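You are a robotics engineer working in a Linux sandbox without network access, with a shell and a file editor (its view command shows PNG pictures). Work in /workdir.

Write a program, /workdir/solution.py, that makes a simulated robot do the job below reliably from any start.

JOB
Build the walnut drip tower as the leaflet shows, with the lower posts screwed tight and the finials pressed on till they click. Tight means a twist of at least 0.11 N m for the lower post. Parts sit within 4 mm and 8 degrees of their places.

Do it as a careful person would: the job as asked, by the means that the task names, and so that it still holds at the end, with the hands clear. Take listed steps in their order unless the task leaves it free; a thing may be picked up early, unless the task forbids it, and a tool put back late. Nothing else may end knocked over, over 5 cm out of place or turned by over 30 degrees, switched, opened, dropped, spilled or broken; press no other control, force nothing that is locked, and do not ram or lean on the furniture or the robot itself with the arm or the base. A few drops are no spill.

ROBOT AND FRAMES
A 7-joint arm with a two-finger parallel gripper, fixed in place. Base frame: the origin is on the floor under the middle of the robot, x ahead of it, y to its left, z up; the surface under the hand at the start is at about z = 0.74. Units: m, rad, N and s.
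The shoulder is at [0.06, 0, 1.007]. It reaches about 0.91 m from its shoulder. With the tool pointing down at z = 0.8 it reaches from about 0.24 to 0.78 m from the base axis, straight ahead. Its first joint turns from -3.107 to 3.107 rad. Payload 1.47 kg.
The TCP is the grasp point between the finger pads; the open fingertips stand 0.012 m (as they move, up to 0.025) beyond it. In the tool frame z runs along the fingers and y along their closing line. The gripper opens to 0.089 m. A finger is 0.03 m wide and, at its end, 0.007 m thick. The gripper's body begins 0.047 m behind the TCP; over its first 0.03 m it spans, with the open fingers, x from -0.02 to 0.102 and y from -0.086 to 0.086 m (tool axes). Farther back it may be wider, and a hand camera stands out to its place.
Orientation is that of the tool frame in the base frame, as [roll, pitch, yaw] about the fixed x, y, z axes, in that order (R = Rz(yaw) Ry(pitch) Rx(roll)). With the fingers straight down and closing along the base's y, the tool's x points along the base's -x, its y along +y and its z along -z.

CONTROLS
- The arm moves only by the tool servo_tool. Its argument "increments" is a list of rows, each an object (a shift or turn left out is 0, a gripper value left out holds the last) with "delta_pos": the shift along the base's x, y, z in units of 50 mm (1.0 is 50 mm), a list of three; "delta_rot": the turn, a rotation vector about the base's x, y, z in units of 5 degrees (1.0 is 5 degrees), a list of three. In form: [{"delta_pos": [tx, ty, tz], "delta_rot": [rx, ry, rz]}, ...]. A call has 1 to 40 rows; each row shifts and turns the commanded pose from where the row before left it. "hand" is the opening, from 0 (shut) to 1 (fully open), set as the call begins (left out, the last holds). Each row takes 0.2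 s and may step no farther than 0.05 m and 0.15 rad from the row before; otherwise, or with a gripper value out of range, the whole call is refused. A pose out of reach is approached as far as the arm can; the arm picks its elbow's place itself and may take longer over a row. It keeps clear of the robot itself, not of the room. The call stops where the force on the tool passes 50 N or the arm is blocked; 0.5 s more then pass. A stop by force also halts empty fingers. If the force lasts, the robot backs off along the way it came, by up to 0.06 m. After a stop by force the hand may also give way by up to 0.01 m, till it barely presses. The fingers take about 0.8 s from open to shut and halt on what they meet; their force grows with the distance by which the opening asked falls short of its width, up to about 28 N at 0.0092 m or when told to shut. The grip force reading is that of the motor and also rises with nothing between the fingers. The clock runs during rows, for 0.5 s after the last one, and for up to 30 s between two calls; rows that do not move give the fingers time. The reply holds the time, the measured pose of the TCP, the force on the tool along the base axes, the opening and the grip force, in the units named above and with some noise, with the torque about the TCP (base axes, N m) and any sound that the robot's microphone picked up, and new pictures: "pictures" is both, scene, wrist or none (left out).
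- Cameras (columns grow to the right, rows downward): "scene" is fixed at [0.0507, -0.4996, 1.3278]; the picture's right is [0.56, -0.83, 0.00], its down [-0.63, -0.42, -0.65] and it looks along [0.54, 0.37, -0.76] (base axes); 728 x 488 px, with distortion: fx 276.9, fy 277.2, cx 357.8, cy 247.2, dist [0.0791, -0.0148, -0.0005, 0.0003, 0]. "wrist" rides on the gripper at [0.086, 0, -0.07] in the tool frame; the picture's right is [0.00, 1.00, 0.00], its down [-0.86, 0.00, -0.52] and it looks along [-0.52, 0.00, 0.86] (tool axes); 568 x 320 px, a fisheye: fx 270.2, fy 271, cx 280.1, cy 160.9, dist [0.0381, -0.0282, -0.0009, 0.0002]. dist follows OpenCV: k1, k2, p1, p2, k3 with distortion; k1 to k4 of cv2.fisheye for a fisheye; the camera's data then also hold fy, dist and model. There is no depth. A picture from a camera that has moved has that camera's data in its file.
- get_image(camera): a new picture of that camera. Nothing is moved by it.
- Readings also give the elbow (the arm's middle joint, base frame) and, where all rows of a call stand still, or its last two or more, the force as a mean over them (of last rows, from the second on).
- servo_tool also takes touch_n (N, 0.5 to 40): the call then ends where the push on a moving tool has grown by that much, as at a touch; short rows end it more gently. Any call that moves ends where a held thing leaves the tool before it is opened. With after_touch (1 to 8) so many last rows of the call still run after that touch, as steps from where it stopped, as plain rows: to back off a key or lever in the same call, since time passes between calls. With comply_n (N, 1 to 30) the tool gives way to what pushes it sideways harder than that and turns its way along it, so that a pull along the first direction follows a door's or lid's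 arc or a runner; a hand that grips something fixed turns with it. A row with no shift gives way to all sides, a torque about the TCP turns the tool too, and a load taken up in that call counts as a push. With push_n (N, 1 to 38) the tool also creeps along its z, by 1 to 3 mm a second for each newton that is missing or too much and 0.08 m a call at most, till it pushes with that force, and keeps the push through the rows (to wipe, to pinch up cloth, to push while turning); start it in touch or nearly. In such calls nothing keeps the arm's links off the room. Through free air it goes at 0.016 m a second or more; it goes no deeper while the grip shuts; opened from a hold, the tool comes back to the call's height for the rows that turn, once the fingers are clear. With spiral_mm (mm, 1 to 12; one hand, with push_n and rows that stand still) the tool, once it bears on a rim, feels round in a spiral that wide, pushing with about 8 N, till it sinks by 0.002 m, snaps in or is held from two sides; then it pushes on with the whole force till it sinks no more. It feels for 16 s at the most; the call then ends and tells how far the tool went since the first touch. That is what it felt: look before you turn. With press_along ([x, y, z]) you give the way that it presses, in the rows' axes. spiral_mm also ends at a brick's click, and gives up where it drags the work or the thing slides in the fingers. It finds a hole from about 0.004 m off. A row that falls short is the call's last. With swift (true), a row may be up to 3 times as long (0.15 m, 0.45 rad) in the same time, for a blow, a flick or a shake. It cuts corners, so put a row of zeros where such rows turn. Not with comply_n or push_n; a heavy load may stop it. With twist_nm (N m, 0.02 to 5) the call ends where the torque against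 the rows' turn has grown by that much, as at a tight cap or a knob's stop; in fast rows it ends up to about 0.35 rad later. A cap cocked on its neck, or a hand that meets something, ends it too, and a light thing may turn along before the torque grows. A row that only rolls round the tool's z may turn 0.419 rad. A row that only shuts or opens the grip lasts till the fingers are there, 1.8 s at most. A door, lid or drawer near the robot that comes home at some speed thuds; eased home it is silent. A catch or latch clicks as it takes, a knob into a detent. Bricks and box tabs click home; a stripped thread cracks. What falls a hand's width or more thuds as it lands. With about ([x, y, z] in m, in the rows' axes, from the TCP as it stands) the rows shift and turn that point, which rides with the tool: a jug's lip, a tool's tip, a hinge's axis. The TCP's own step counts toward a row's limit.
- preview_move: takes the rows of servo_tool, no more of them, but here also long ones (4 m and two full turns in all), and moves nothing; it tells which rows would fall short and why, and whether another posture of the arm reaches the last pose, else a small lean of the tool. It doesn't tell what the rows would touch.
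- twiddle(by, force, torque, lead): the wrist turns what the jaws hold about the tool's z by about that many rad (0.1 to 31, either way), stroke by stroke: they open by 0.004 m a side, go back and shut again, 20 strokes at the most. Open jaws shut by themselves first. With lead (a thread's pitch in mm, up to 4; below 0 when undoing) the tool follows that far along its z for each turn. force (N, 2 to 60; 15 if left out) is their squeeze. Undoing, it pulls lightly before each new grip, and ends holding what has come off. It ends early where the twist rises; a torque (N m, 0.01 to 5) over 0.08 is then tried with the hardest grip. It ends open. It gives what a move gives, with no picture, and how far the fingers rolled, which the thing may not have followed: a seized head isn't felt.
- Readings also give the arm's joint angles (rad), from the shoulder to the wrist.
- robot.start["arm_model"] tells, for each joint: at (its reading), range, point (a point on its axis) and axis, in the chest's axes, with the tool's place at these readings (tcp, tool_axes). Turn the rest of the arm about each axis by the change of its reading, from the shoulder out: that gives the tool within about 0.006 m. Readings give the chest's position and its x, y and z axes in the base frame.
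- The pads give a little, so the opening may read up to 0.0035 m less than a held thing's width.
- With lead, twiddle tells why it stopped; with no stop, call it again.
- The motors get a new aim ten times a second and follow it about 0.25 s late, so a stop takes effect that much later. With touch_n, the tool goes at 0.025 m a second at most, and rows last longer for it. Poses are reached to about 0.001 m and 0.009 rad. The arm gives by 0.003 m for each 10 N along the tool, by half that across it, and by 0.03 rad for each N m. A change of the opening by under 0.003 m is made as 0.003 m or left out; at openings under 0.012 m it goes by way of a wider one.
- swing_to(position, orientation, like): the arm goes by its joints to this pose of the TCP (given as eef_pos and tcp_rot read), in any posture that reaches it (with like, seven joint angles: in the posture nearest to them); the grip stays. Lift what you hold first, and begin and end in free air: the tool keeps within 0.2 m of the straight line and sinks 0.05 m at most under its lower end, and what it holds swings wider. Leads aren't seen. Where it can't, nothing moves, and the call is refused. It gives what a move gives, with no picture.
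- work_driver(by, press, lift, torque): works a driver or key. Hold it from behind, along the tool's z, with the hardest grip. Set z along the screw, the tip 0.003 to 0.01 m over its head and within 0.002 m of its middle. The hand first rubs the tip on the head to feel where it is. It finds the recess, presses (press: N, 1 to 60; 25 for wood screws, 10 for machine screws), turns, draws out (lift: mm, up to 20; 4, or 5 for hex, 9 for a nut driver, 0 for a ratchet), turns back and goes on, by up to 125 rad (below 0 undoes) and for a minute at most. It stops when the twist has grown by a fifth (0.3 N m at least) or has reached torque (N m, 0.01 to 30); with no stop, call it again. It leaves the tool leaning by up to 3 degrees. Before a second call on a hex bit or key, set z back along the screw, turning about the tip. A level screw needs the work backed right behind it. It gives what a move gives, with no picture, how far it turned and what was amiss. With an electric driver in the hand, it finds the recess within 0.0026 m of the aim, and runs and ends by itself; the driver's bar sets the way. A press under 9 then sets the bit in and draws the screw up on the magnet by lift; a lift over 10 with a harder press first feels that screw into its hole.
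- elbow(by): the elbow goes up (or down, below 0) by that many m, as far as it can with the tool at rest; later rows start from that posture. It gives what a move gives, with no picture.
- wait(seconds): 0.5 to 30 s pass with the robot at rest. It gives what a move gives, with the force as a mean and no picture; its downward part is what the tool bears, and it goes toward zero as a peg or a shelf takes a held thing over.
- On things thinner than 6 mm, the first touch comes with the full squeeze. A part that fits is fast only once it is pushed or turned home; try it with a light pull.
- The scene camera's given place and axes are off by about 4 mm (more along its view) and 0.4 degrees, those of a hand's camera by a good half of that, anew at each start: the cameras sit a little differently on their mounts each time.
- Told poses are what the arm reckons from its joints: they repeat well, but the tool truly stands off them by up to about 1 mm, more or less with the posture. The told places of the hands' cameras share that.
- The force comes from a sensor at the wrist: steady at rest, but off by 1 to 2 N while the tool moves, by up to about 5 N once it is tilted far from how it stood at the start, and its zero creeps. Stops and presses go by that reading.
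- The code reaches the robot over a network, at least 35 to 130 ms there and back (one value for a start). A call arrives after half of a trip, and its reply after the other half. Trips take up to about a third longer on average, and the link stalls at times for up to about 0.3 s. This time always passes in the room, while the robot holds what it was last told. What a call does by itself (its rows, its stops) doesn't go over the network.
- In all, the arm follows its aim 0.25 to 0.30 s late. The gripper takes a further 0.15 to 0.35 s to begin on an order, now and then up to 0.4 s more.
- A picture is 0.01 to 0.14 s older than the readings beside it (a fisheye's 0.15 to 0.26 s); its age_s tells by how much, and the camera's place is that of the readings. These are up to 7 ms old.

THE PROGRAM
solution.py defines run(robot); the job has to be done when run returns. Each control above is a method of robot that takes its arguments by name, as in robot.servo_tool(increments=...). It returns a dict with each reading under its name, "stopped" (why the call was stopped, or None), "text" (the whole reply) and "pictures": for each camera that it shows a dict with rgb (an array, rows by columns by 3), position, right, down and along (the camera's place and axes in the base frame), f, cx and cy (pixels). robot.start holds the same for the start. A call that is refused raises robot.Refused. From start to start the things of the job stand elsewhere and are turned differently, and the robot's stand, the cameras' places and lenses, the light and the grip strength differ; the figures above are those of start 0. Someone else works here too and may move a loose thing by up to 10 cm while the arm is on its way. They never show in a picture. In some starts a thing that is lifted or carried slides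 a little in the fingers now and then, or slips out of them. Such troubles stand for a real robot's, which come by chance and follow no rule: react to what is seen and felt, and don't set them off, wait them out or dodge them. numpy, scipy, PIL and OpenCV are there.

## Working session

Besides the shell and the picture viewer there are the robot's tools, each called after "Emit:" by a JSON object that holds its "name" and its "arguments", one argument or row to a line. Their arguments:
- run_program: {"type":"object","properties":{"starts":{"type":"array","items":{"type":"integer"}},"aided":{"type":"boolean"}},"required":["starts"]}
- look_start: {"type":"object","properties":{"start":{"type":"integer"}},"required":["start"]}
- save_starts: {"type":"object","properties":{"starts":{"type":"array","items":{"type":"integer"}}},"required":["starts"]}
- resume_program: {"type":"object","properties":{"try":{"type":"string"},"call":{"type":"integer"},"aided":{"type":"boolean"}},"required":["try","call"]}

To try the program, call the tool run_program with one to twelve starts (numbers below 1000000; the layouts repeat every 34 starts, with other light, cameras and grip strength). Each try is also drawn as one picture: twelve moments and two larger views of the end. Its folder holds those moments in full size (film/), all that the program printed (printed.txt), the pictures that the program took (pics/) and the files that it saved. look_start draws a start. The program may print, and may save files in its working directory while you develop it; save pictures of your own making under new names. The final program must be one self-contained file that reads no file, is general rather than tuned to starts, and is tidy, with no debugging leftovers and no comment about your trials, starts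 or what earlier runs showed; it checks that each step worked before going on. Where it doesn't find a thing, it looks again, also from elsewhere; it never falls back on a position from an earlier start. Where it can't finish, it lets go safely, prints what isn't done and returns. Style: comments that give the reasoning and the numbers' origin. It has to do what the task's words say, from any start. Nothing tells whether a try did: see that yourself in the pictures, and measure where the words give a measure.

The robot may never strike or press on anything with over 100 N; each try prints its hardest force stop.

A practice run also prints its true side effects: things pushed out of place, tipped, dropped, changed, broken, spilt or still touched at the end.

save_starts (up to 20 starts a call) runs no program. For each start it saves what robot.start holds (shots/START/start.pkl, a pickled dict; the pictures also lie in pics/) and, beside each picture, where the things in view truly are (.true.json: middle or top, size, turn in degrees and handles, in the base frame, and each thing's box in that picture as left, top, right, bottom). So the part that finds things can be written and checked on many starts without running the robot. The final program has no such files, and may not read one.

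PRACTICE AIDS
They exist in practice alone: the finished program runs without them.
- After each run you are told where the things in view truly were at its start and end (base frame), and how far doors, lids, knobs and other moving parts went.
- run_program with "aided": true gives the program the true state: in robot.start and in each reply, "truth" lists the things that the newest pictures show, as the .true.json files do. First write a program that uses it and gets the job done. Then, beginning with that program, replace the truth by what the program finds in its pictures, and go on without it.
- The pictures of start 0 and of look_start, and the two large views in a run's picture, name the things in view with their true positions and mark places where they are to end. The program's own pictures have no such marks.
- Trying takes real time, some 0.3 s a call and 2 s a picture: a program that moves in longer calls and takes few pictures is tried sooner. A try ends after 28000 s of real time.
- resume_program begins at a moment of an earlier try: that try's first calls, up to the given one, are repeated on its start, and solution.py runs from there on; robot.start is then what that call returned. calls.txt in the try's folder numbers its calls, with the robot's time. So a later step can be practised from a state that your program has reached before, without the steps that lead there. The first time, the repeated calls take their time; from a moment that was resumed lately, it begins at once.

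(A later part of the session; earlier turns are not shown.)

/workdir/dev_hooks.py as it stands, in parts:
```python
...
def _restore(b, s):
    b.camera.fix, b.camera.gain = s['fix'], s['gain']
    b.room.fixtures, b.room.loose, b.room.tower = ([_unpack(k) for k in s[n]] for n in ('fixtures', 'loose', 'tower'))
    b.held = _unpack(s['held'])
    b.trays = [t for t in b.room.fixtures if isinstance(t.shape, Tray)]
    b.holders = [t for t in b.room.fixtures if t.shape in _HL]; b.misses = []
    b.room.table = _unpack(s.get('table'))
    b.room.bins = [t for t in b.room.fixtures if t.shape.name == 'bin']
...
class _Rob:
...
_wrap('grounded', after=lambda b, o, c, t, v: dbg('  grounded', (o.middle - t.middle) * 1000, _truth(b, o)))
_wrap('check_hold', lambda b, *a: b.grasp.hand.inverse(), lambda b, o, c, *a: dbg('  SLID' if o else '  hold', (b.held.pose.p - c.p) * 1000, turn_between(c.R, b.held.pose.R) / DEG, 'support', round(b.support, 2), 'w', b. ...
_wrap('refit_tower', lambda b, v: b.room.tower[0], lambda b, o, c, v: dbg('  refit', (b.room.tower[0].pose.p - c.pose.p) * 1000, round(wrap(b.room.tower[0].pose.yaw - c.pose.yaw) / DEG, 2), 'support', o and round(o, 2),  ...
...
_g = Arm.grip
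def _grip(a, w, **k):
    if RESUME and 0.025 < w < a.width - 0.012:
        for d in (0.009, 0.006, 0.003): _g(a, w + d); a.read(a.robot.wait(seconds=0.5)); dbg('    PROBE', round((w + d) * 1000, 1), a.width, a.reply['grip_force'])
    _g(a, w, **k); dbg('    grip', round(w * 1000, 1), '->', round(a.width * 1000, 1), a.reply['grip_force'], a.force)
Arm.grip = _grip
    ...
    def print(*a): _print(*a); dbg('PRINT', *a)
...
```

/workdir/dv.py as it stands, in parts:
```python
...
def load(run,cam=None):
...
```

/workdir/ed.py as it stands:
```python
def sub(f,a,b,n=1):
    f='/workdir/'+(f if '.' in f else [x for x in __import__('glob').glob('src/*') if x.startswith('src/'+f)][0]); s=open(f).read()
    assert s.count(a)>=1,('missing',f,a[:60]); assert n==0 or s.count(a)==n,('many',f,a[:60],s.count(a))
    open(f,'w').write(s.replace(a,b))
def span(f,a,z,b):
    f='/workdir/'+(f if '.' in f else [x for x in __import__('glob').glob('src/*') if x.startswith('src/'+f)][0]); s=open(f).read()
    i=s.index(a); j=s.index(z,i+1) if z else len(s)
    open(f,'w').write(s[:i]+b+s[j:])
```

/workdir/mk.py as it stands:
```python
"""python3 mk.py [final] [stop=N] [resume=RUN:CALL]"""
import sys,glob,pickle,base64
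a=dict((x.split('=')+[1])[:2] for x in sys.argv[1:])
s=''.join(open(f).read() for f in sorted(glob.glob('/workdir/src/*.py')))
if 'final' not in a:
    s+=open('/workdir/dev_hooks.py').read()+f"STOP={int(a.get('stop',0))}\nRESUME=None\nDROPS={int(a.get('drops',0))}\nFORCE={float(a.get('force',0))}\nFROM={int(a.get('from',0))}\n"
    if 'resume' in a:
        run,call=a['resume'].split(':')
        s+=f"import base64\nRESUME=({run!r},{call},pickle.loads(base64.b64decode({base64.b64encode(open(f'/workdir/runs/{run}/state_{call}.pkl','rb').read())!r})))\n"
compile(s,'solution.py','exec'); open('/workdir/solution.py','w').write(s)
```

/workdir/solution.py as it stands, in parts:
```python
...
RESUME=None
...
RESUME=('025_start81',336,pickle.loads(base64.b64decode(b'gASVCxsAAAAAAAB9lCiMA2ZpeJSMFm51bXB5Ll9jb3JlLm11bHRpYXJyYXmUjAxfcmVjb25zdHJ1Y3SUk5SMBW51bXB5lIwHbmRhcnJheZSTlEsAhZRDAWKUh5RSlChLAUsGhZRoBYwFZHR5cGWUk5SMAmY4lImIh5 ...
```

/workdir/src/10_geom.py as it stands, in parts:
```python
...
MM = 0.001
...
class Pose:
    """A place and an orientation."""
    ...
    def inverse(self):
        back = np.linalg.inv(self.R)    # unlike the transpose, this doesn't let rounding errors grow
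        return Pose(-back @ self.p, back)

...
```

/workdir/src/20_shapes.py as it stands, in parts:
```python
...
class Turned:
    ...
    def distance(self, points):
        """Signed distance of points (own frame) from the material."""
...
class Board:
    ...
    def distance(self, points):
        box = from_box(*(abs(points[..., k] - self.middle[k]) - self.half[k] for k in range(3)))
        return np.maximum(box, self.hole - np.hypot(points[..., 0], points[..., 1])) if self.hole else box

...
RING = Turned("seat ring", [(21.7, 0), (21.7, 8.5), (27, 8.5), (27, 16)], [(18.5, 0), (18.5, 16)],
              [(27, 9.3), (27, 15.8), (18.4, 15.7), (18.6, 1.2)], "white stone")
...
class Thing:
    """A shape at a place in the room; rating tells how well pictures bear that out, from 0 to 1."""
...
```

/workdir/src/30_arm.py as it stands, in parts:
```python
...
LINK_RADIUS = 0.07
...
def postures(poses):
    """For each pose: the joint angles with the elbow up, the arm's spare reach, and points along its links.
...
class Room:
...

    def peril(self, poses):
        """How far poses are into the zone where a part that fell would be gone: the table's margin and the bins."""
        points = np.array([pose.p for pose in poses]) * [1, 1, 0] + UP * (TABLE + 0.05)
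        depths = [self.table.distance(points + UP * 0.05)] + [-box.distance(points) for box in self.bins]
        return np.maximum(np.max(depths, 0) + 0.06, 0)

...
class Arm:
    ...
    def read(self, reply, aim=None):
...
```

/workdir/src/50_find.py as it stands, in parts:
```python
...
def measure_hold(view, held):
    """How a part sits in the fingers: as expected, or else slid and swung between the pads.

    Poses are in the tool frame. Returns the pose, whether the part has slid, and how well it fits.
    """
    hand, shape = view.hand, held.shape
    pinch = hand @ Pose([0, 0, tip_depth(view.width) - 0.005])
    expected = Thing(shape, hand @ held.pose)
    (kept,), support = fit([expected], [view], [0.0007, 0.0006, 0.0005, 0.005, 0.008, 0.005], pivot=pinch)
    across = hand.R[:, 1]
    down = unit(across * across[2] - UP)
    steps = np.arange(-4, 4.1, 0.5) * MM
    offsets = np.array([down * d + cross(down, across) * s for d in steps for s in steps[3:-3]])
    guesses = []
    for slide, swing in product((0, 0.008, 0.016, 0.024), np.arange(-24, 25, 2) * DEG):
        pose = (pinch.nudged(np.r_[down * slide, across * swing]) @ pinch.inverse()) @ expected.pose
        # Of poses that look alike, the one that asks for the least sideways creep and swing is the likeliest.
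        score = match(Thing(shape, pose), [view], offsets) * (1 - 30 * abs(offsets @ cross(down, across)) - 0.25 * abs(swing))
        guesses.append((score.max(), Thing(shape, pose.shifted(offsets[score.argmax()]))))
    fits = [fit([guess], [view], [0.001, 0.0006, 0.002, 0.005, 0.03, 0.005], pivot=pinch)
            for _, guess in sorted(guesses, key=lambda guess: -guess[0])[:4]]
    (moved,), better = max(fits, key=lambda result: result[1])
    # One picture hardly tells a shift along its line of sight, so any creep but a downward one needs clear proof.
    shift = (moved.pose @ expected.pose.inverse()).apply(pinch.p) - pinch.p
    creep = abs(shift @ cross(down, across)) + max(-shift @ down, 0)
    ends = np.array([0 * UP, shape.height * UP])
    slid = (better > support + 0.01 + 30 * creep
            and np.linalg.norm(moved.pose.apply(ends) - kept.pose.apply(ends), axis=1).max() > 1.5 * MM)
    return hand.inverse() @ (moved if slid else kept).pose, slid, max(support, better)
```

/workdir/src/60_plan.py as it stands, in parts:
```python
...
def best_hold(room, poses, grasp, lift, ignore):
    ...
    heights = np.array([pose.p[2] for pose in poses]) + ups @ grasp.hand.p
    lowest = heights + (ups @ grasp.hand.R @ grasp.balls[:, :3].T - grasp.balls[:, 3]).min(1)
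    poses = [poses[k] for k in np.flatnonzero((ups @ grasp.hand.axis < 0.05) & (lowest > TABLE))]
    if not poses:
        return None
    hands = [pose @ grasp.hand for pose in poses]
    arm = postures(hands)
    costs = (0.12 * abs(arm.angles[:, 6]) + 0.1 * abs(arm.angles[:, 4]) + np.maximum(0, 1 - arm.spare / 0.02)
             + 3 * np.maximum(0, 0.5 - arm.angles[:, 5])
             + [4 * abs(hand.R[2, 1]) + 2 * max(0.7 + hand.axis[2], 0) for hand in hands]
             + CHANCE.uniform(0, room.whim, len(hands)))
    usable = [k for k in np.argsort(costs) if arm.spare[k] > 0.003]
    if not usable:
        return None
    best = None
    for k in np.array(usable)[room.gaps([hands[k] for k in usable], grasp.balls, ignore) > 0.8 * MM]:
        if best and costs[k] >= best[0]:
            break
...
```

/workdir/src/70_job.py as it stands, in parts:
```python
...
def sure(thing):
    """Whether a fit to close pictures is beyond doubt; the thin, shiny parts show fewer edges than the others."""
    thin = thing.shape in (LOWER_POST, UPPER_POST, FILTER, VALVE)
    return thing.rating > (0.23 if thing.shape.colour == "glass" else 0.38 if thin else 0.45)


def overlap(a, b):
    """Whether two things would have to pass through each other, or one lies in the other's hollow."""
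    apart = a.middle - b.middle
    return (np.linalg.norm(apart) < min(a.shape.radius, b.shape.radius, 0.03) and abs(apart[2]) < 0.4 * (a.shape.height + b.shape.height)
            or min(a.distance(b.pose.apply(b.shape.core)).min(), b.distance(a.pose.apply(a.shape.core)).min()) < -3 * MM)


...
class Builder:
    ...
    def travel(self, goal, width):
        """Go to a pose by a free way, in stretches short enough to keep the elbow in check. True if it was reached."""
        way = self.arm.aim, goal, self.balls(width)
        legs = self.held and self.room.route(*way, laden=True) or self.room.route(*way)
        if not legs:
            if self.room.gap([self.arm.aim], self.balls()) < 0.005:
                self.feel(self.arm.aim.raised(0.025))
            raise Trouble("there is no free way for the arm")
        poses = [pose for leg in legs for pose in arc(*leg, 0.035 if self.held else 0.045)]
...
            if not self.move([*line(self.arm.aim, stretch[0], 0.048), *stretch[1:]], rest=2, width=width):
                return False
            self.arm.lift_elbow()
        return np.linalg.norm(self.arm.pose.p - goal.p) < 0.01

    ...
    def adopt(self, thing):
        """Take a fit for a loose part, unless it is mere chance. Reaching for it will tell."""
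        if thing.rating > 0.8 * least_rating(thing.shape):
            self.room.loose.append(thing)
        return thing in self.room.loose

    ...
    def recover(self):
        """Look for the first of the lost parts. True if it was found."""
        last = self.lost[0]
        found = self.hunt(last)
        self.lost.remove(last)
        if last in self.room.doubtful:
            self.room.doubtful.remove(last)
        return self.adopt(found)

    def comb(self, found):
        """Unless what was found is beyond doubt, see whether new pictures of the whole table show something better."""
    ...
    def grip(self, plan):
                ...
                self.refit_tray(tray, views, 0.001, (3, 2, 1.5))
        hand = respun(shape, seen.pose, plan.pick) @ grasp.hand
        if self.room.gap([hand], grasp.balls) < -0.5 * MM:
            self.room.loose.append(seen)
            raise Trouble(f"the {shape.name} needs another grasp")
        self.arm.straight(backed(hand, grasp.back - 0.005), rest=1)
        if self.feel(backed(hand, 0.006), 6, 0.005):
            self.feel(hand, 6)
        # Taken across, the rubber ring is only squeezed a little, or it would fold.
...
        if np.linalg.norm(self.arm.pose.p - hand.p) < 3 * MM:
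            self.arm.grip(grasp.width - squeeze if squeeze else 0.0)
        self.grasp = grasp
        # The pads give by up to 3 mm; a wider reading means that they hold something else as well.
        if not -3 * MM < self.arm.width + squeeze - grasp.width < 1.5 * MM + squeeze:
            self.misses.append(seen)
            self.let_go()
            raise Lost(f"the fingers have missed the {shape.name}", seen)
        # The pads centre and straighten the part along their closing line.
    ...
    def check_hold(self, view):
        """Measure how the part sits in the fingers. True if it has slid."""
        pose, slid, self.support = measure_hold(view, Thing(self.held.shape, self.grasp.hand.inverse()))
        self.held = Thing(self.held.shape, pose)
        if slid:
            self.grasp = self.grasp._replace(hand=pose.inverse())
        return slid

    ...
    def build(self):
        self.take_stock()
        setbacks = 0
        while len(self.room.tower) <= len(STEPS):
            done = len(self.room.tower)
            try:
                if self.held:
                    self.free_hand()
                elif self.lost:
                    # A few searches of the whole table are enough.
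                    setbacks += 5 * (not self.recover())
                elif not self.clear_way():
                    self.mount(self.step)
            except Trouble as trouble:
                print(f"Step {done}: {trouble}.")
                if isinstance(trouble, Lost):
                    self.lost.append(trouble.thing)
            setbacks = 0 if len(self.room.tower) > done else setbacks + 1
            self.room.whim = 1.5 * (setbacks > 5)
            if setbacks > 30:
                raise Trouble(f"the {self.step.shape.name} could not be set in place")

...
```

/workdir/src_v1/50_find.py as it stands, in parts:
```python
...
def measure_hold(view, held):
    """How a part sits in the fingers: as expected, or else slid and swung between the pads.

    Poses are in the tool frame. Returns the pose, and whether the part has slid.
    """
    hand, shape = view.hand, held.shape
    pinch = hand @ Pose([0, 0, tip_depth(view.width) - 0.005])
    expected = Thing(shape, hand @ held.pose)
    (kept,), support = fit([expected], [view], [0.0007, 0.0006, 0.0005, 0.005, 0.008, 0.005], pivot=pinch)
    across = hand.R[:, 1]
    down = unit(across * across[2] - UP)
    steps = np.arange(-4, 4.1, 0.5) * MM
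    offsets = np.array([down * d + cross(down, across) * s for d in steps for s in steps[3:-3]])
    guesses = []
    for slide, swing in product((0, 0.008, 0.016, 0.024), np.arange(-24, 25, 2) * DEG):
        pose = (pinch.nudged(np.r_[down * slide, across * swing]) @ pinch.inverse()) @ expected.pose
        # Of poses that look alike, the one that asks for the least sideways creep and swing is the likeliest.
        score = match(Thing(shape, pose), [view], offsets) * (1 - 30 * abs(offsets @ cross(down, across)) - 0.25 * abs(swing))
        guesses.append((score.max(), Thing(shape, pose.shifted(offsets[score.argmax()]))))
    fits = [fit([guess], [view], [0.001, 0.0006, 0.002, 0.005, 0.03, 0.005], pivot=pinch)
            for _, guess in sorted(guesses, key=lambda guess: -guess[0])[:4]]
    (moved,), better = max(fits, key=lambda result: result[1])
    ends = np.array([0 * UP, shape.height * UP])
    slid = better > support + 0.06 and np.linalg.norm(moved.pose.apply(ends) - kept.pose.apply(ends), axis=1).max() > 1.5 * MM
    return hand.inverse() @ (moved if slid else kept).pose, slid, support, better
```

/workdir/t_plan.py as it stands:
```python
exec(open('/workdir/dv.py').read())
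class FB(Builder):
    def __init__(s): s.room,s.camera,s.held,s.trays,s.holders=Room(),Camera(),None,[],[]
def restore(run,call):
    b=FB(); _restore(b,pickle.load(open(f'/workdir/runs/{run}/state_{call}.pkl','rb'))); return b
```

```bash
cd /workdir; export OMP_NUM_THREADS=1; cat > /tmp/e.py <<'E'
from ed import *
sub('30','''    def peril(self, poses):''','''    def elbow_room(self, arm):
        """For each of some postures, how far the elbow may stray before the forearm meets the tower."""
        shares = np.linspace(1, 0, 7)[:-1]
        return np.min([(thing.distance(arm.links[:, 5:-1]) - LINK_RADIUS) / shares for thing in self.tower], (0, 2), initial=1)

    def peril(self, poses):''')
sub('30','''        return np.min([(thing.distance(arm.links[:, 5:-1]) - LINK_RADIUS) / shares for thing in self.tower], (0, 2), initial=1)
''','''        rooms = [((thing.distance(arm.links[:, 5:-1]) - LINK_RADIUS) / shares).min(1) for thing in self.tower]
        return np.min(rooms + [np.ones(len(arm.links))], 0)
''')
sub('70','''        for stretch in np.array_split(poses, (len(poses) + 11) // 12):
''','''        # The elbow strays by up to 2 cm a row.
        rooms = self.room.elbow_room(postures(poses))
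        while poses:
            rows = next((rows for rows in (12, 8, 5) if rooms[:rows].min() > rows * 0.02), 3)
            stretch, poses, rooms = poses[:rows], poses[rows:], rooms[rows:]
''')
sub('60','''             + 3 * np.maximum(0, 0.5 - arm.angles[:, 5])
''','''             + 3 * np.maximum(0, 0.5 - arm.angles[:, 5]) + 10 * np.maximum(0, 0.12 - room.elbow_room(arm))
''')
sub('70','''        pose, slid, self.support = measure_hold(view, Thing(self.held.shape, self.grasp.hand.inverse()))
''','''        if squash(self.held.shape, self.grasp):
            return False
        pose, slid = measure_hold(view, Thing(self.held.shape, self.grasp.hand.inverse()))
''')
sub('70','''        """Measure how the part sits in the fingers. True if it has slid."""''','''        """Measure how the part sits in the fingers, unless they squash it out of shape. True if it has slid."""''')
sub('70','''        # Taken across, the rubber ring is only squeezed a little, or it would fold.
        squeeze = 12 * MM * (shape is RING and grasp.width > 0.03)
''','''        squeeze = squash(shape, grasp)
''')
sub('70','''def overlap(a, b):''','''def squash(shape, grasp):
    """How far a grasp squeezes a part. Taken across, the rubber ring would fold in shut fingers; 12 mm give 2 N."""
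    return 12 * MM * (shape is RING and grasp.width > 0.025)


def overlap(a, b):''')
sub('50','''Returns the pose, whether the part has slid, and how well it fits.''','''Returns the pose, and whether the part has slid.''')
sub('50','''.pose, slid, max(support, better)''','''.pose, slid''')
sub('70','''        """Look for the first of the lost parts. True if it was found."""''','''        """Look for the first of the lost parts. True if it was found beyond doubt."""''')
sub('70','''        return self.adopt(found)

    def comb''','''        return self.adopt(found) and sure(found)

    def comb''')
sub('70','setbacks += 5 * (not self.recover())','setbacks += 4 * (not self.recover())')
s=open('dev_hooks.py').read()
s=s.replace("'support', round(b.support, 2), 'w'","'w'")
i=s.index("    if RESUME and 0.025 < w"); j=s.index("    _g(a, w, **k)")
s=s[:i]+s[j:]
open('dev_hooks.py','w').write(s)
E
python3 /tmp/e.py; grep -n "def travel" -A24 src/70_job.py; cat > /tmp/t1.py <<'E'
exec(open('/workdir/t_plan.py').read())
for run in ('025_start101','025_start86','025_start93','025_start76'):
    L=pickle.load(open(f'/workdir/runs/{run}/log.pkl','rb')); out=[]
    for l in L:
        if l['state']['tower']:
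            b=FB(); _restore(b,l['state']); out.append((l['n'],b.room.elbow_room(postures([Pose(l['p'],l['R'])]))[0]))
    r=np.array([o[1] for o in out]); print(run,len(r),[(r<x).mean().round(2) for x in (.06,.1,.16,.24)],[(n,round(x,2)) for n,x in out if x<.1][:20])
E
python3 /tmp/t1.py
```

```text
117:    def travel(self, goal, width):
118-        """Go to a pose by a free way, in stretches short enough to keep the elbow in check. True if it was reached."""
119-        way = self.arm.aim, goal, self.balls(width)
120-        legs = self.held and self.room.route(*way, laden=True) or self.room.route(*way)
121-        if not legs:
122-            if self.room.gap([self.arm.aim], self.balls()) < 0.005:
123-                self.feel(self.arm.aim.raised(0.025))
124-            raise Trouble("there is no free way for the arm")
125-        poses = [pose for leg in legs for pose in arc(*leg, 0.035 if self.held else 0.045)]
126-        # The elbow strays by up to 2 cm a row.
127-        rooms = self.room.elbow_room(postures(poses))
128-        while poses:
129-            rows = next((rows for rows in (12, 8, 5) if rooms[:rows].min() > rows * 0.02), 3)
130-            stretch, poses, rooms = poses[:rows], poses[rows:], rooms[rows:]
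131-            if not self.move([*line(self.arm.aim, stretch[0], 0.048), *stretch[1:]], rest=2, width=width):
132-                return False
133-            self.arm.lift_elbow()
134-        return np.linalg.norm(self.arm.pose.p - goal.p) < 0.01
135-
136-    def untangle(self, width):
137-        """Wound up, the arm reckons its pose up to 4 mm wrong and soon meets a joint's stop.
138-
139-        It unwinds high up and 0.42 m out, where the upper arm stands upright and the hand hardly moves.
140-        """
141-        spots = (from_polar([outward(self.arm.pose.p) + aside, 0.42, height, 0, 0, 0])
025_start101 228 [np.float64(0.0), np.float64(0.0), np.float64(0.08), np.float64(0.14)] [(362, np.float64(0.09))]
025_start86 129 [np.float64(0.0), np.float64(0.0), np.float64(0.03), np.float64(0.09)] []
025_start93 123 [np.float64(0.02), np.float64(0.02), np.float64(0.02), np.float64(0.07)] [(344, np.float64(0.06)), (349, np.float64(0.06))]
025_start76 113 [np.float64(0.02), np.float64(0.04), np.float64(0.12), np.float64(0.15)] [(227, np.float64(0.09)), (228, np.float64(0.02)), (233, np.float64(0.02)), (246, np.float64(0.08)), (251, np.float64(0.08))]
```

```bash
cd /workdir; python3 mk.py
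```

```text
(no output)
```

Emit:
{"name": "run_program", "arguments": {
  "starts": [73,90,101,103,105,106,108,111,112,114,116,117],
  "aided": true
}}

```text
start 73: the program ran to its end; ended at 1155 s after 506 calls; force stops 0; side effects: none; picture: runs/028_start73/film.png
truly, at the start (base frame, m): walnut tower base middle [0.437, -0.05, 0.754], turned 24.0 degrees; upper post middle [0.537, 0.187, 0.82], turned -89.0 degrees; tower shelf middle [0.544, -0.325, 0.758], turned -90.0 degrees; white seat ring middle [0.299, -0.368, 0.754], turned -175.0 degrees; upper post middle [0.537, 0.132, 0.82], turned -89.0 degrees; tower shelf middle [0.462, -0.325, 0.758], turned -90.0 degrees; white seat ring middle [0.384, -0.33, 0.754], turned -90.0 degrees; drip carafe middle [0.445, 0.306, 0.796], turned -89.0 degrees; carafe cover middle [0.272, 0.333, 0.753], turned -8.0 degrees; brew glass middle [0.321, 0.133, 0.793], turned -87.0 degrees; stone filter middle [0.362, 0.251, 0.775], turned 11.0 degrees; shower dish middle [0.271, 0.03, 0.748], turned 75.0 degrees; drip valve middle [0.339, -0.466, 0.77], turned -104.0 degrees; water glass middle [0.284, 0.259, 0.794], turned -89.0 degrees; tower lid middle [0.3, -0.269, 0.76], turned -147.0 degrees; lower post middle [0.535, 0.342, 0.824], turned -89.0 degrees
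truly, at the end (base frame, m): walnut tower base middle [0.437, -0.047, 0.754], turned 23.0 degrees; upper post middle [0.371, -0.075, 0.964], turned -126.0 degrees; tower shelf middle [0.438, -0.047, 0.885], turned 23.0 degrees; white seat ring middle [0.437, -0.047, 1.028], turned -128.0 degrees; upper post middle [0.504, -0.019, 0.964], turned -104.0 degrees; tower shelf middle [0.437, -0.047, 1.023], turned 23.0 degrees; white seat ring middle [0.438, -0.046, 0.89], turned -47.0 degrees; drip carafe middle [0.439, -0.047, 0.808], turned -134.0 degrees; carafe cover middle [0.438, -0.047, 0.858], turned -151.0 degrees; brew glass middle [0.438, -0.046, 0.921], turned -124.0 degrees; stone filter middle [0.438, -0.044, 0.931], turned -27.0 degrees; shower dish middle [0.438, -0.046, 0.97], turned 68.0 degrees; drip valve middle [0.437, -0.047, 1.02], turned -50.0 degrees; water glass middle [0.438, -0.047, 1.073], turned -141.0 degrees; tower lid middle [0.439, -0.047, 1.128], turned -109.0 degrees; lower post middle [0.371, -0.075, 0.837], turned -143.0 degrees
Step 8: the stone filter isn't where it was.

start 90: the program ran to its end; ended at 1143 s after 469 calls; force stops 0; side effects: none; picture: runs/028_start90/film.png
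truly, at the start (base frame, m): walnut tower base middle [0.555, 0.244, 0.754], turned 107.0 degrees; upper post middle [0.439, 0.489, 0.82], turned -45.0 degrees; tower shelf middle [0.791, 0.119, 0.758], turned -45.0 degrees; white seat ring middle [0.629, 0.056, 0.754], turned -45.0 degrees; upper post middle [0.478, 0.45, 0.82], turned -45.0 degrees; tower shelf middle [0.733, 0.062, 0.758], turned -45.0 degrees; white seat ring middle [0.682, 0.003, 0.754], turned -45.0 degrees; drip carafe middle [0.291, 0.51, 0.796], turned -45.0 degrees; carafe cover middle [0.213, 0.453, 0.753], turned -45.0 degrees; brew glass middle [0.437, 0.399, 0.793], turned 150.0 degrees; stone filter middle [0.294, 0.393, 0.775], turned -45.0 degrees; shower dish middle [0.392, 0.168, 0.748], turned 125.0 degrees; drip valve middle [0.802, -0.114, 0.764], turned 46.0 degrees; water glass middle [0.165, 0.375, 0.794], turned 158.0 degrees; tower lid middle [0.581, -0.008, 0.76], turned 147.0 degrees; lower post middle [0.33, 0.598, 0.824], turned -45.0 degrees
truly, at the end (base frame, m): walnut tower base middle [0.555, 0.244, 0.754], turned 107.0 degrees; upper post middle [0.576, 0.175, 0.964], turned -81.0 degrees; tower shelf middle [0.555, 0.244, 0.885], turned 106.0 degrees; white seat ring middle [0.556, 0.244, 1.028], turned -22.0 degrees; upper post middle [0.534, 0.313, 0.964], turned -58.0 degrees; tower shelf middle [0.556, 0.244, 1.023], turned 107.0 degrees; white seat ring middle [0.555, 0.244, 0.89], turned -12.0 degrees; drip carafe middle [0.555, 0.244, 0.808], turned -66.0 degrees; carafe cover middle [0.555, 0.245, 0.858], turned -89.0 degrees; brew glass middle [0.555, 0.245, 0.921], turned 129.0 degrees; stone filter middle [0.555, 0.246, 0.931], turned -80.0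 degrees; shower dish middle [0.555, 0.245, 0.97], turned 119.0 degrees; drip valve middle [0.556, 0.245, 1.02], turned 78.0 degrees; water glass middle [0.557, 0.245, 1.073], turned 109.0 degrees; tower lid middle [0.557, 0.245, 1.128], turned 156.0 degrees; lower post middle [0.576, 0.175, 0.837], turned -113.0 degrees
Step 6: the seat ring isn't where it was.

start 101: the program ran to its end; ended at 1109 s after 476 calls; force stops 0; side effects: none; picture: runs/028_start101/film.png
truly, at the start (base frame, m): walnut tower base middle [0.533, -0.109, 0.754], turned 140.0 degrees; upper post middle [0.617, 0.136, 0.82], turned -90.0 degrees; tower shelf middle [0.594, -0.375, 0.758], turned -90.0 degrees; white seat ring middle [0.434, -0.305, 0.754], turned -90.0 degrees; upper post middle [0.617, 0.081, 0.82], turned -90.0 degrees; tower shelf middle [0.512, -0.375, 0.758], turned -90.0 degrees; white seat ring middle [0.434, -0.38, 0.754], turned -90.0 degrees; drip carafe middle [0.54, 0.272, 0.796], turned 97.0 degrees; carafe cover middle [0.432, 0.271, 0.753], turned -90.0 degrees; brew glass middle [0.476, 0.066, 0.793], turned -67.0 degrees; stone filter middle [0.507, 0.179, 0.775], turned 169.0 degrees; shower dish middle [0.32, -0.044, 0.748], turned 135.0 degrees; drip valve middle [0.376, -0.584, 0.764], turned -147.0 degrees; water glass middle [0.351, 0.273, 0.794], turned -57.0 degrees; tower lid middle [0.347, -0.384, 0.76], turned -126.0 degrees; lower post middle [0.617, 0.291, 0.824], turned -90.0 degrees
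truly, at the end (base frame, m): walnut tower base middle [0.533, -0.11, 0.754], turned 140.0 degrees; upper post middle [0.588, -0.156, 0.964], turned -123.0 degrees; tower shelf middle [0.533, -0.11, 0.885], turned -40.0 degrees; white seat ring middle [0.533, -0.11, 1.028], turned -66.0 degrees; upper post middle [0.478, -0.063, 0.964], turned -108.0 degrees; tower shelf middle [0.533, -0.11, 1.023], turned -40.0 degrees; white seat ring middle [0.533, -0.11, 0.89], turned -58.0 degrees; drip carafe middle [0.534, -0.11, 0.808], turned 63.0 degrees; carafe cover middle [0.535, -0.11, 0.858], turned -63.0 degrees; brew glass middle [0.533, -0.109, 0.921], turned -85.0 degrees; stone filter middle [0.533, -0.109, 0.931], turned 136.0 degrees; shower dish middle [0.533, -0.11, 0.97], turned 125.0 degrees; drip valve middle [0.533, -0.11, 1.02], turned -94.0 degrees; water glass middle [0.533, -0.11, 1.073], turned -112.0 degrees; tower lid middle [0.534, -0.11, 1.128], turned -83.0 degrees; lower post middle [0.588, -0.156, 0.837], turned -150.0 degrees
Step 3: the carafe has slipped out of the fingers.
Step 4: the carafe cover needs another grasp.

start 103: the program ran to its end; ended at 1484 s after 619 calls; force stops 0; side effects: none; picture: runs/028_start103/film.png
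truly, at the start (base frame, m): walnut tower base middle [0.442, 0.314, 0.754], turned -36.0 degrees; upper post middle [0.368, 0.559, 0.82], turned -45.0 degrees; tower shelf middle [0.721, 0.19, 0.758], turned -45.0 degrees; white seat ring middle [0.558, 0.127, 0.754], turned -45.0 degrees; upper post middle [0.407, 0.52, 0.82], turned -45.0 degrees; tower shelf middle [0.663, 0.132, 0.758], turned -45.0 degrees; white seat ring middle [0.611, 0.074, 0.754], turned -45.0 degrees; drip carafe middle [0.22, 0.581, 0.796], turned -45.0 degrees; carafe cover middle [0.247, 0.47, 0.753], turned -125.0 degrees; brew glass middle [0.352, 0.454, 0.793], turned 14.0 degrees; stone filter middle [0.074, 0.479, 0.775], turned 124.0 degrees; shower dish middle [0.298, 0.272, 0.748], turned -39.0 degrees; drip valve middle [0.674, -0.056, 0.77], turned -134.0 degrees; water glass middle [0.137, 0.434, 0.794], turned -45.0 degrees; tower lid middle [0.536, 0.041, 0.76], turned -45.0 degrees; lower post middle [0.259, 0.669, 0.824], turned -45.0 degrees
truly, at the end (base frame, m): walnut tower base middle [0.442, 0.314, 0.754], turned -36.0 degrees; upper post middle [0.5, 0.271, 0.964], turned -74.0 degrees; tower shelf middle [0.442, 0.315, 0.885], turned -36.0 degrees; white seat ring middle [0.442, 0.314, 1.028], turned 8.0 degrees; upper post middle [0.384, 0.356, 0.964], turned -59.0 degrees; tower shelf middle [0.442, 0.314, 1.023], turned -36.0 degrees; white seat ring middle [0.442, 0.314, 0.89], turned -15.0 degrees; drip carafe middle [0.441, 0.314, 0.808], turned -97.0 degrees; brew glass middle [0.442, 0.315, 0.921], turned -45.0 degrees; stone filter middle [0.442, 0.314, 0.931], turned 73.0 degrees; shower dish middle [0.442, 0.315, 0.97], turned -83.0 degrees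; drip valve middle [0.443, 0.314, 1.02], turned -85.0 degrees; water glass middle [0.443, 0.314, 1.073], turned -88.0 degrees; tower lid middle [0.443, 0.314, 1.128], turned -14.0 degrees; lower post middle [0.384, 0.357, 0.837], turned -65.0 degrees; brass finial middle [0.5, 0.271, 1.04], turned -94.0 degrees
Step 13: the finial has slipped out of the fingers.
Step 13: the fingers have missed the finial.
Step 14: the finial was laid down to be taken anew.

start 105: the program ran to its end; ended at 1152 s after 460 calls; force stops 0; side effects: none; picture: runs/028_start105/film.png
truly, at the start (base frame, m): walnut tower base middle [0.524, 0.226, 0.754], turned -78.0 degrees; upper post middle [0.449, 0.462, 0.82], turned -57.0 degrees; tower shelf middle [0.791, 0.119, 0.758], turned -45.0 degrees; white seat ring middle [0.629, 0.056, 0.754], turned -45.0 degrees; upper post middle [0.479, 0.416, 0.82], turned -57.0 degrees; tower shelf middle [0.733, 0.062, 0.758], turned -45.0 degrees; white seat ring middle [0.673, -0.076, 0.754], turned -125.0 degrees; drip carafe middle [0.308, 0.514, 0.796], turned -57.0 degrees; carafe cover middle [0.22, 0.475, 0.753], turned -57.0 degrees; brew glass middle [0.379, 0.134, 0.787], turned -171.0 degrees; stone filter middle [0.287, 0.399, 0.775], turned -57.0 degrees; shower dish middle [0.285, 0.289, 0.754], turned 16.0 degrees; drip valve middle [0.776, -0.109, 0.77], turned 177.0 degrees; water glass middle [0.14, 0.352, 0.788], turned 157.0 degrees; tower lid middle [0.595, -0.035, 0.76], turned 126.0 degrees; lower post middle [0.364, 0.592, 0.824], turned -57.0 degrees
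truly, at the end (base frame, m): walnut tower base middle [0.524, 0.225, 0.754], turned -78.0 degrees; upper post middle [0.539, 0.155, 0.964], turned -89.0 degrees; tower shelf middle [0.524, 0.225, 0.885], turned 102.0 degrees; white seat ring middle [0.524, 0.226, 1.028], turned 63.0 degrees; upper post middle [0.508, 0.296, 0.964], turned -67.0 degrees; tower shelf middle [0.523, 0.226, 1.023], turned 103.0 degrees; white seat ring middle [0.524, 0.225, 0.89], turned -95.0 degrees; drip carafe middle [0.525, 0.225, 0.808], turned -75.0 degrees; carafe cover middle [0.525, 0.226, 0.858], turned -127.0 degrees; brew glass middle [0.524, 0.225, 0.921], turned -166.0 degrees; stone filter middle [0.524, 0.224, 0.931], turned -89.0 degrees; shower dish middle [0.524, 0.224, 0.97], turned -69.0 degrees; drip valve middle [0.524, 0.226, 1.02], turned -148.0 degrees; water glass middle [0.525, 0.226, 1.073], turned 108.0 degrees; tower lid middle [0.525, 0.226, 1.128], turned 161.0 degrees; lower post middle [0.539, 0.155, 0.837], turned -108.0 degrees

start 106: the program ran to its end; ended at 2156 s after 1202 calls; force stops 0; side effects: none; picture: runs/028_start106/film.png
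truly, at the start (base frame, m): walnut tower base middle [0.53, -0.158, 0.754], turned 111.0 degrees; upper post middle [0.606, 0.085, 0.82], turned -90.0 degrees; tower shelf middle [0.594, -0.425, 0.758], turned -90.0 degrees; white seat ring middle [0.434, -0.355, 0.754], turned -90.0 degrees; upper post middle [0.606, 0.03, 0.82], turned -90.0 degrees; tower shelf middle [0.512, -0.425, 0.758], turned -90.0 degrees; white seat ring middle [0.434, -0.43, 0.754], turned -90.0 degrees; drip carafe middle [0.516, 0.205, 0.796], turned -90.0 degrees; carafe cover middle [0.421, 0.22, 0.753], turned -90.0 degrees; brew glass middle [0.476, 0.021, 0.793], turned 98.0 degrees; stone filter middle [0.436, 0.12, 0.775], turned -90.0 degrees; shower dish middle [0.38, -0.151, 0.748], turned 12.0 degrees; drip valve middle [0.415, -0.576, 0.77], turned -153.0 degrees; water glass middle [0.342, 0.212, 0.794], turned 91.0 degrees; tower lid middle [0.35, -0.382, 0.76], turned -30.0 degrees; lower post middle [0.606, 0.24, 0.824], turned -90.0 degrees
truly, at the end (base frame, m): walnut tower base middle [0.53, -0.158, 0.754], turned 111.0 degrees; upper post middle [0.556, -0.226, 0.964], turned -129.0 degrees; tower shelf middle [0.53, -0.158, 0.885], turned -70.0 degrees; white seat ring middle [0.53, -0.159, 1.028], turned -52.0 degrees; upper post middle [0.504, -0.091, 0.964], turned -83.0 degrees; tower shelf middle [0.53, -0.159, 1.023], turned 111.0 degrees; white seat ring middle [0.529, -0.158, 0.89], turned -62.0 degrees; drip carafe middle [0.53, -0.159, 0.808], turned -129.0 degrees; carafe cover middle [0.531, -0.16, 0.858], turned -146.0 degrees; brew glass middle [0.53, -0.158, 0.921], turned 80.0 degrees; stone filter middle [0.531, -0.157, 0.931], turned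 -129.0 degrees; shower dish middle [0.53, -0.158, 0.97], turned 21.0 degrees; drip valve middle [0.531, -0.159, 1.02], turned -110.0 degrees; water glass middle [0.531, -0.159, 1.073], turned 36.0 degrees; tower lid middle [0.531, -0.16, 1.128], turned 4.0 degrees; lower post middle [0.556, -0.226, 0.837], turned -155.0 degrees
Step 11: the upper post has slipped out of the fingers.
Step 12: the shelf doesn't go into its place.
Step 12: the shelf was left where it was.
Step 12: the shelf doesn't go into its place.
Step 12: the shelf was left where it was.
Step 12: the shelf doesn't go into its place.

start 108: the program ran to its end; ended at 1015 s after 433 calls; force stops 0; side effects: none; picture: runs/028_start108/film.png
truly, at the start (base frame, m): walnut tower base middle [0.53, 0.314, 0.754], turned 38.0 degrees; upper post middle [0.403, 0.525, 0.82], turned -44.0 degrees; tower shelf middle [0.756, 0.155, 0.758], turned -45.0 degrees; white seat ring middle [0.593, 0.091, 0.754], turned -45.0 degrees; upper post middle [0.442, 0.487, 0.82], turned -44.0 degrees; tower shelf middle [0.698, 0.097, 0.758], turned -45.0 degrees; white seat ring middle [0.646, 0.038, 0.754], turned -45.0 degrees; drip carafe middle [0.254, 0.544, 0.796], turned -44.0 degrees; carafe cover middle [0.177, 0.486, 0.753], turned -44.0 degrees; brew glass middle [0.369, 0.187, 0.787], turned -173.0 degrees; stone filter middle [0.306, 0.428, 0.775], turned 168.0 degrees; shower dish middle [0.23, 0.327, 0.754], turned 80.0 degrees; drip valve middle [0.783, -0.139, 0.764], turned -80.0 degrees; water glass middle [0.128, 0.416, 0.794], turned -172.0 degrees; tower lid middle [0.55, 0.017, 0.76], turned -75.0 degrees; lower post middle [0.291, 0.633, 0.824], turned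 -44.0 degrees
truly, at the end (base frame, m): walnut tower base middle [0.531, 0.314, 0.754], turned 38.0 degrees; upper post middle [0.474, 0.269, 0.964], turned -74.0 degrees; tower shelf middle [0.531, 0.314, 0.885], turned 38.0 degrees; white seat ring middle [0.53, 0.314, 1.028], turned 10.0 degrees; upper post middle [0.587, 0.358, 0.964], turned -65.0 degrees; tower shelf middle [0.53, 0.314, 1.023], turned 38.0 degrees; white seat ring middle [0.531, 0.314, 0.89], turned -13.0 degrees; drip carafe middle [0.531, 0.314, 0.808], turned -81.0 degrees; carafe cover middle [0.532, 0.314, 0.858], turned -112.0 degrees; brew glass middle [0.531, 0.314, 0.921], turned -166.0 degrees; stone filter middle [0.531, 0.315, 0.931], turned 138.0 degrees; shower dish middle [0.53, 0.314, 0.97], turned 52.0 degrees; drip valve middle [0.53, 0.314, 1.02], turned -42.0 degrees; water glass middle [0.53, 0.314, 1.073], turned 137.0 degrees; tower lid middle [0.531, 0.315, 1.128], turned -51.0 degrees; lower post middle [0.474, 0.269, 0.837], turned -99.0 degrees

start 111: the program ran to its end; ended at 1052 s after 446 calls; force stops 0; side effects: none; picture: runs/028_start111/film.png
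truly, at the start (base frame, m): walnut tower base middle [0.493, -0.184, 0.754], turned 77.0 degrees; upper post middle [0.549, 0.042, 0.82], turned -89.0 degrees; tower shelf middle [0.544, -0.475, 0.758], turned -90.0 degrees; white seat ring middle [0.291, -0.555, 0.754], turned 41.0 degrees; upper post middle [0.55, -0.013, 0.82], turned -89.0 degrees; tower shelf middle [0.462, -0.475, 0.758], turned -90.0 degrees; white seat ring middle [0.384, -0.48, 0.754], turned -90.0 degrees; drip carafe middle [0.458, 0.161, 0.796], turned -89.0 degrees; carafe cover middle [0.316, 0.157, 0.753], turned 176.0 degrees; brew glass middle [0.431, -0.02, 0.793], turned -90.0 degrees; stone filter middle [0.379, 0.075, 0.775], turned -89.0 degrees; shower dish middle [0.296, -0.155, 0.748], turned 7.0 degrees; drip valve middle [0.368, -0.615, 0.77], turned 92.0 degrees; water glass middle [0.272, 0.075, 0.794], turned -21.0 degrees; tower lid middle [0.308, -0.45, 0.76], turned -90.0 degrees; lower post middle [0.548, 0.197, 0.824], turned -89.0 degrees
truly, at the end (base frame, m): walnut tower base middle [0.493, -0.185, 0.754], turned 76.0 degrees; upper post middle [0.476, -0.255, 0.964], turned -133.0 degrees; tower shelf middle [0.493, -0.185, 0.885], turned -103.0 degrees; white seat ring middle [0.492, -0.184, 0.89], turned 86.0 degrees; upper post middle [0.51, -0.115, 0.964], turned -103.0 degrees; tower shelf middle [0.493, -0.185, 1.023], turned -104.0 degrees; white seat ring middle [0.493, -0.185, 1.028], turned -58.0 degrees; drip carafe middle [0.493, -0.184, 0.808], turned -155.0 degrees; carafe cover middle [0.493, -0.185, 0.858], turned 94.0 degrees; brew glass middle [0.493, -0.184, 0.921], turned -104.0 degrees; stone filter middle [0.492, -0.184, 0.931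], turned -126.0 degrees; shower dish middle [0.493, -0.184, 0.97], turned 23.0 degrees; drip valve middle [0.493, -0.185, 1.02], turned 132.0 degrees; water glass middle [0.494, -0.185, 1.073], turned -64.0 degrees; tower lid middle [0.494, -0.185, 1.128], turned -51.0 degrees; lower post middle [0.476, -0.255, 0.837], turned -159.0 degrees

start 112: the program ran to its end; ended at 1053 s after 474 calls; force stops 0; side effects: none; picture: runs/028_start112/film.png
truly, at the start (base frame, m): walnut tower base middle [0.484, -0.119, 0.754], turned -167.0 degrees; upper post middle [0.614, 0.083, 0.82], turned -88.0 degrees; tower shelf middle [0.594, -0.425, 0.758], turned -90.0 degrees; white seat ring middle [0.341, -0.473, 0.754], turned 92.0 degrees; upper post middle [0.616, 0.028, 0.82], turned -88.0 degrees; tower shelf middle [0.512, -0.425, 0.758], turned -90.0 degrees; white seat ring middle [0.434, -0.43, 0.754], turned -90.0 degrees; drip carafe middle [0.519, 0.199, 0.796], turned -88.0 degrees; carafe cover middle [0.423, 0.21, 0.753], turned -88.0 degrees; brew glass middle [0.552, 0.023, 0.793], turned -179.0 degrees; stone filter middle [0.533, 0.113, 0.775], turned -145.0 degrees; shower dish middle [0.314, -0.123, 0.748], turned 145.0 degrees; drip valve middle [0.432, -0.642, 0.764], turned -116.0 degrees; water glass middle [0.359, 0.148, 0.794], turned -88.0 degrees; tower lid middle [0.358, -0.4, 0.76], turned -90.0 degrees; lower post middle [0.607, 0.238, 0.824], turned -88.0 degrees
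truly, at the end (base frame, m): walnut tower base middle [0.485, -0.12, 0.754], turned -167.0 degrees; upper post middle [0.415, -0.136, 0.964], turned -127.0 degrees; tower shelf middle [0.484, -0.119, 0.885], turned 13.0 degrees; white seat ring middle [0.486, -0.12, 1.028], turned 130.0 degrees; upper post middle [0.555, -0.104, 0.964], turned -96.0 degrees; tower shelf middle [0.485, -0.12, 1.023], turned 13.0 degrees; white seat ring middle [0.484, -0.119, 0.89], turned -59.0 degrees; drip carafe middle [0.485, -0.119, 0.808], turned -127.0 degrees; carafe cover middle [0.486, -0.119, 0.858], turned -135.0 degrees; brew glass middle [0.485, -0.118, 0.921], turned 164.0 degrees; stone filter middle [0.484, -0.118, 0.931], turned -178.0 degrees; shower dish middle [0.485, -0.118, 0.97], turned -179.0 degrees; drip valve middle [0.486, -0.12, 1.02], turned -72.0 degrees; water glass middle [0.486, -0.12, 1.073], turned -135.0 degrees; tower lid middle [0.487, -0.12, 1.128], turned -46.0 degrees; lower post middle [0.415, -0.136, 0.837], turned -152.0 degrees

start 114: the program ran to its end; ended at 1103 s after 485 calls; force stops 0; side effects: none; picture: runs/028_start114/film.png
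truly, at the start (base frame, m): walnut tower base middle [0.546, -0.065, 0.754], turned 4.0 degrees; upper post middle [0.597, 0.141, 0.82], turned -87.0 degrees; tower shelf middle [0.594, -0.375, 0.758], turned -90.0 degrees; white seat ring middle [0.434, -0.305, 0.754], turned -90.0 degrees; upper post middle [0.599, 0.086, 0.82], turned -87.0 degrees; tower shelf middle [0.512, -0.375, 0.758], turned -90.0 degrees; white seat ring middle [0.345, -0.334, 0.754], turned 47.0 degrees; drip carafe middle [0.502, 0.257, 0.796], turned -87.0 degrees; carafe cover middle [0.406, 0.268, 0.753], turned -87.0 degrees; brew glass middle [0.469, 0.099, 0.793], turned 167.0 degrees; stone filter middle [0.425, 0.168, 0.775], turned -87.0 degrees; shower dish middle [0.365, -0.102, 0.748], turned 143.0 degrees; drip valve middle [0.406, -0.62, 0.764], turned -137.0 degrees; water glass middle [0.315, 0.248, 0.794], turned 122.0 degrees; tower lid middle [0.355, -0.428, 0.76], turned 98.0 degrees; lower post middle [0.59, 0.296, 0.824], turned -87.0 degrees
truly, at the end (base frame, m): walnut tower base middle [0.547, -0.066, 0.754], turned 3.0 degrees; upper post middle [0.619, -0.062, 0.964], turned -114.0 degrees; tower shelf middle [0.546, -0.067, 0.885], turned 4.0 degrees; white seat ring middle [0.546, -0.067, 0.89], turned -58.0 degrees; upper post middle [0.475, -0.071, 0.964], turned -107.0 degrees; tower shelf middle [0.547, -0.066, 1.023], turned 4.0 degrees; white seat ring middle [0.548, -0.066, 1.028], turned 87.0 degrees; drip carafe middle [0.547, -0.066, 0.808], turned -129.0 degrees; carafe cover middle [0.546, -0.066, 0.858], turned -136.0 degrees; brew glass middle [0.546, -0.067, 0.921], turned 141.0 degrees; stone filter middle [0.546, -0.066, 0.931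], turned -121.0 degrees; shower dish middle [0.546, -0.066, 0.97], turned 162.0 degrees; drip valve middle [0.548, -0.066, 1.02], turned -82.0 degrees; water glass middle [0.549, -0.066, 1.073], turned 74.0 degrees; tower lid middle [0.549, -0.066, 1.128], turned 131.0 degrees; lower post middle [0.475, -0.07, 0.837], turned -141.0 degrees
Step 10: the upper post has slipped out of the fingers.

start 116: the program ran to its end; ended at 1344 s after 604 calls; force stops 0; side effects: none; picture: runs/028_start116/film.png
truly, at the start (base frame, m): walnut tower base middle [0.509, 0.292, 0.754], turned -140.0 degrees; upper post middle [0.404, 0.524, 0.82], turned -45.0 degrees; tower shelf middle [0.756, 0.155, 0.758], turned -45.0 degrees; white seat ring middle [0.593, 0.091, 0.754], turned -45.0 degrees; upper post middle [0.443, 0.485, 0.82], turned -45.0 degrees; tower shelf middle [0.698, 0.097, 0.758], turned -45.0 degrees; white seat ring middle [0.626, -0.077, 0.755], turned -98.0 degrees; drip carafe middle [0.289, 0.538, 0.796], turned -124.0 degrees; carafe cover middle [0.177, 0.489, 0.753], turned -45.0 degrees; brew glass middle [0.269, 0.304, 0.793], turned 91.0 degrees; stone filter middle [0.237, 0.414, 0.775], turned -4.0 degrees; shower dish middle [0.386, 0.169, 0.748], turned 171.0 degrees; drip valve middle [0.74, -0.126, 0.754], turned 5.0 degrees; water glass middle [0.09, 0.396, 0.788], turned 42.0 degrees; tower lid middle [0.571, 0.006, 0.76], turned -45.0 degrees; lower post middle [0.294, 0.634, 0.824], turned -45.0 degrees
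truly, at the end (base frame, m): walnut tower base middle [0.509, 0.292, 0.754], turned -140.0 degrees; upper post middle [0.454, 0.245, 0.964], turned -73.0 degrees; tower shelf middle [0.509, 0.292, 0.885], turned 40.0 degrees; white seat ring middle [0.509, 0.293, 1.028], turned 1.0 degrees; upper post middle [0.564, 0.339, 0.964], turned -65.0 degrees; tower shelf middle [0.509, 0.293, 1.023], turned 40.0 degrees; white seat ring middle [0.509, 0.292, 0.89], turned -102.0 degrees; drip carafe middle [0.509, 0.292, 0.808], turned -159.0 degrees; carafe cover middle [0.509, 0.292, 0.858], turned -111.0 degrees; brew glass middle [0.509, 0.293, 0.921], turned 70.0 degrees; stone filter middle [0.509, 0.293, 0.931], turned -48.0 degrees; shower dish middle [0.509, 0.293, 0.97], turned -150.0 degrees; drip valve middle [0.509, 0.293, 1.02], turned 142.0 degrees; water glass middle [0.509, 0.293, 1.073], turned -8.0 degrees; tower lid middle [0.509, 0.294, 1.128], turned -13.0 degrees; lower post middle [0.454, 0.245, 0.837], turned -97.0 degrees
Step 8: the stone filter has slipped out of the fingers.
Step 8: the stone filter has slipped out of the fingers.

start 117: the program ran to its end; ended at 1978 s after 644 calls; force stops 0; side effects: none; picture: runs/028_start117/film.png
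truly, at the start (base frame, m): walnut tower base middle [0.508, 0.282, 0.754], turned -43.0 degrees; upper post middle [0.387, 0.517, 0.82], turned -45.0 degrees; tower shelf middle [0.756, 0.155, 0.758], turned -45.0 degrees; white seat ring middle [0.593, 0.091, 0.754], turned -45.0 degrees; upper post middle [0.426, 0.479, 0.82], turned -45.0 degrees; tower shelf middle [0.698, 0.097, 0.758], turned -45.0 degrees; white seat ring middle [0.646, 0.038, 0.754], turned -45.0 degrees; drip carafe middle [0.239, 0.538, 0.796], turned -45.0 degrees; carafe cover middle [0.176, 0.464, 0.753], turned -75.0 degrees; brew glass middle [0.354, 0.248, 0.787], turned -38.0 degrees; stone filter middle [0.233, 0.354, 0.775], turned -169.0 degrees; shower dish middle [0.327, 0.387, 0.754], turned -176.0 degrees; drip valve middle [0.752, -0.03, 0.76], turned -43.0 degrees; water glass middle [0.089, 0.427, 0.794], turned -135.0 degrees; tower lid middle [0.591, -0.025, 0.76], turned -151.0 degrees; lower post middle [0.277, 0.626, 0.824], turned -45.0 degrees
truly, at the end (base frame, m): walnut tower base middle [0.508, 0.283, 0.754], turned -43.0 degrees; upper post middle [0.561, 0.233, 0.964], turned -80.0 degrees; tower shelf middle [0.508, 0.283, 0.885], turned -43.0 degrees; white seat ring middle [0.509, 0.283, 1.028], turned -22.0 degrees; upper post middle [0.456, 0.332, 0.964], turned -58.0 degrees; tower shelf middle [0.508, 0.283, 1.023], turned -43.0 degrees; white seat ring middle [0.508, 0.283, 0.89], turned -22.0 degrees; drip carafe middle [0.509, 0.282, 0.808], turned -97.0 degrees; brew glass middle [0.508, 0.283, 0.921], turned -67.0 degrees; stone filter middle [0.507, 0.283, 0.931], turned 156.0 degrees; shower dish middle [0.508, 0.284, 0.97], turned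 108.0 degrees; drip valve middle [0.509, 0.284, 1.02], turned 89.0 degrees; water glass middle [0.509, 0.283, 1.073], turned 178.0 degrees; tower lid middle [0.51, 0.284, 1.128], turned -137.0 degrees; lower post middle [0.561, 0.233, 0.837], turned 61.0 degrees; lower post middle [0.456, 0.332, 0.837], turned -67.0 degrees
Step 1: the lower post has slipped out of the fingers.
Step 3: the carafe has slipped out of the fingers.
Step 4: the carafe cover isn't where it was.
Step 12: the shelf isn't where it was.
Step 14: the finial needs another grasp.
Step 16: the drip valve can't be grasped where it is.
Step 16: the drip valve needs another grasp.
```

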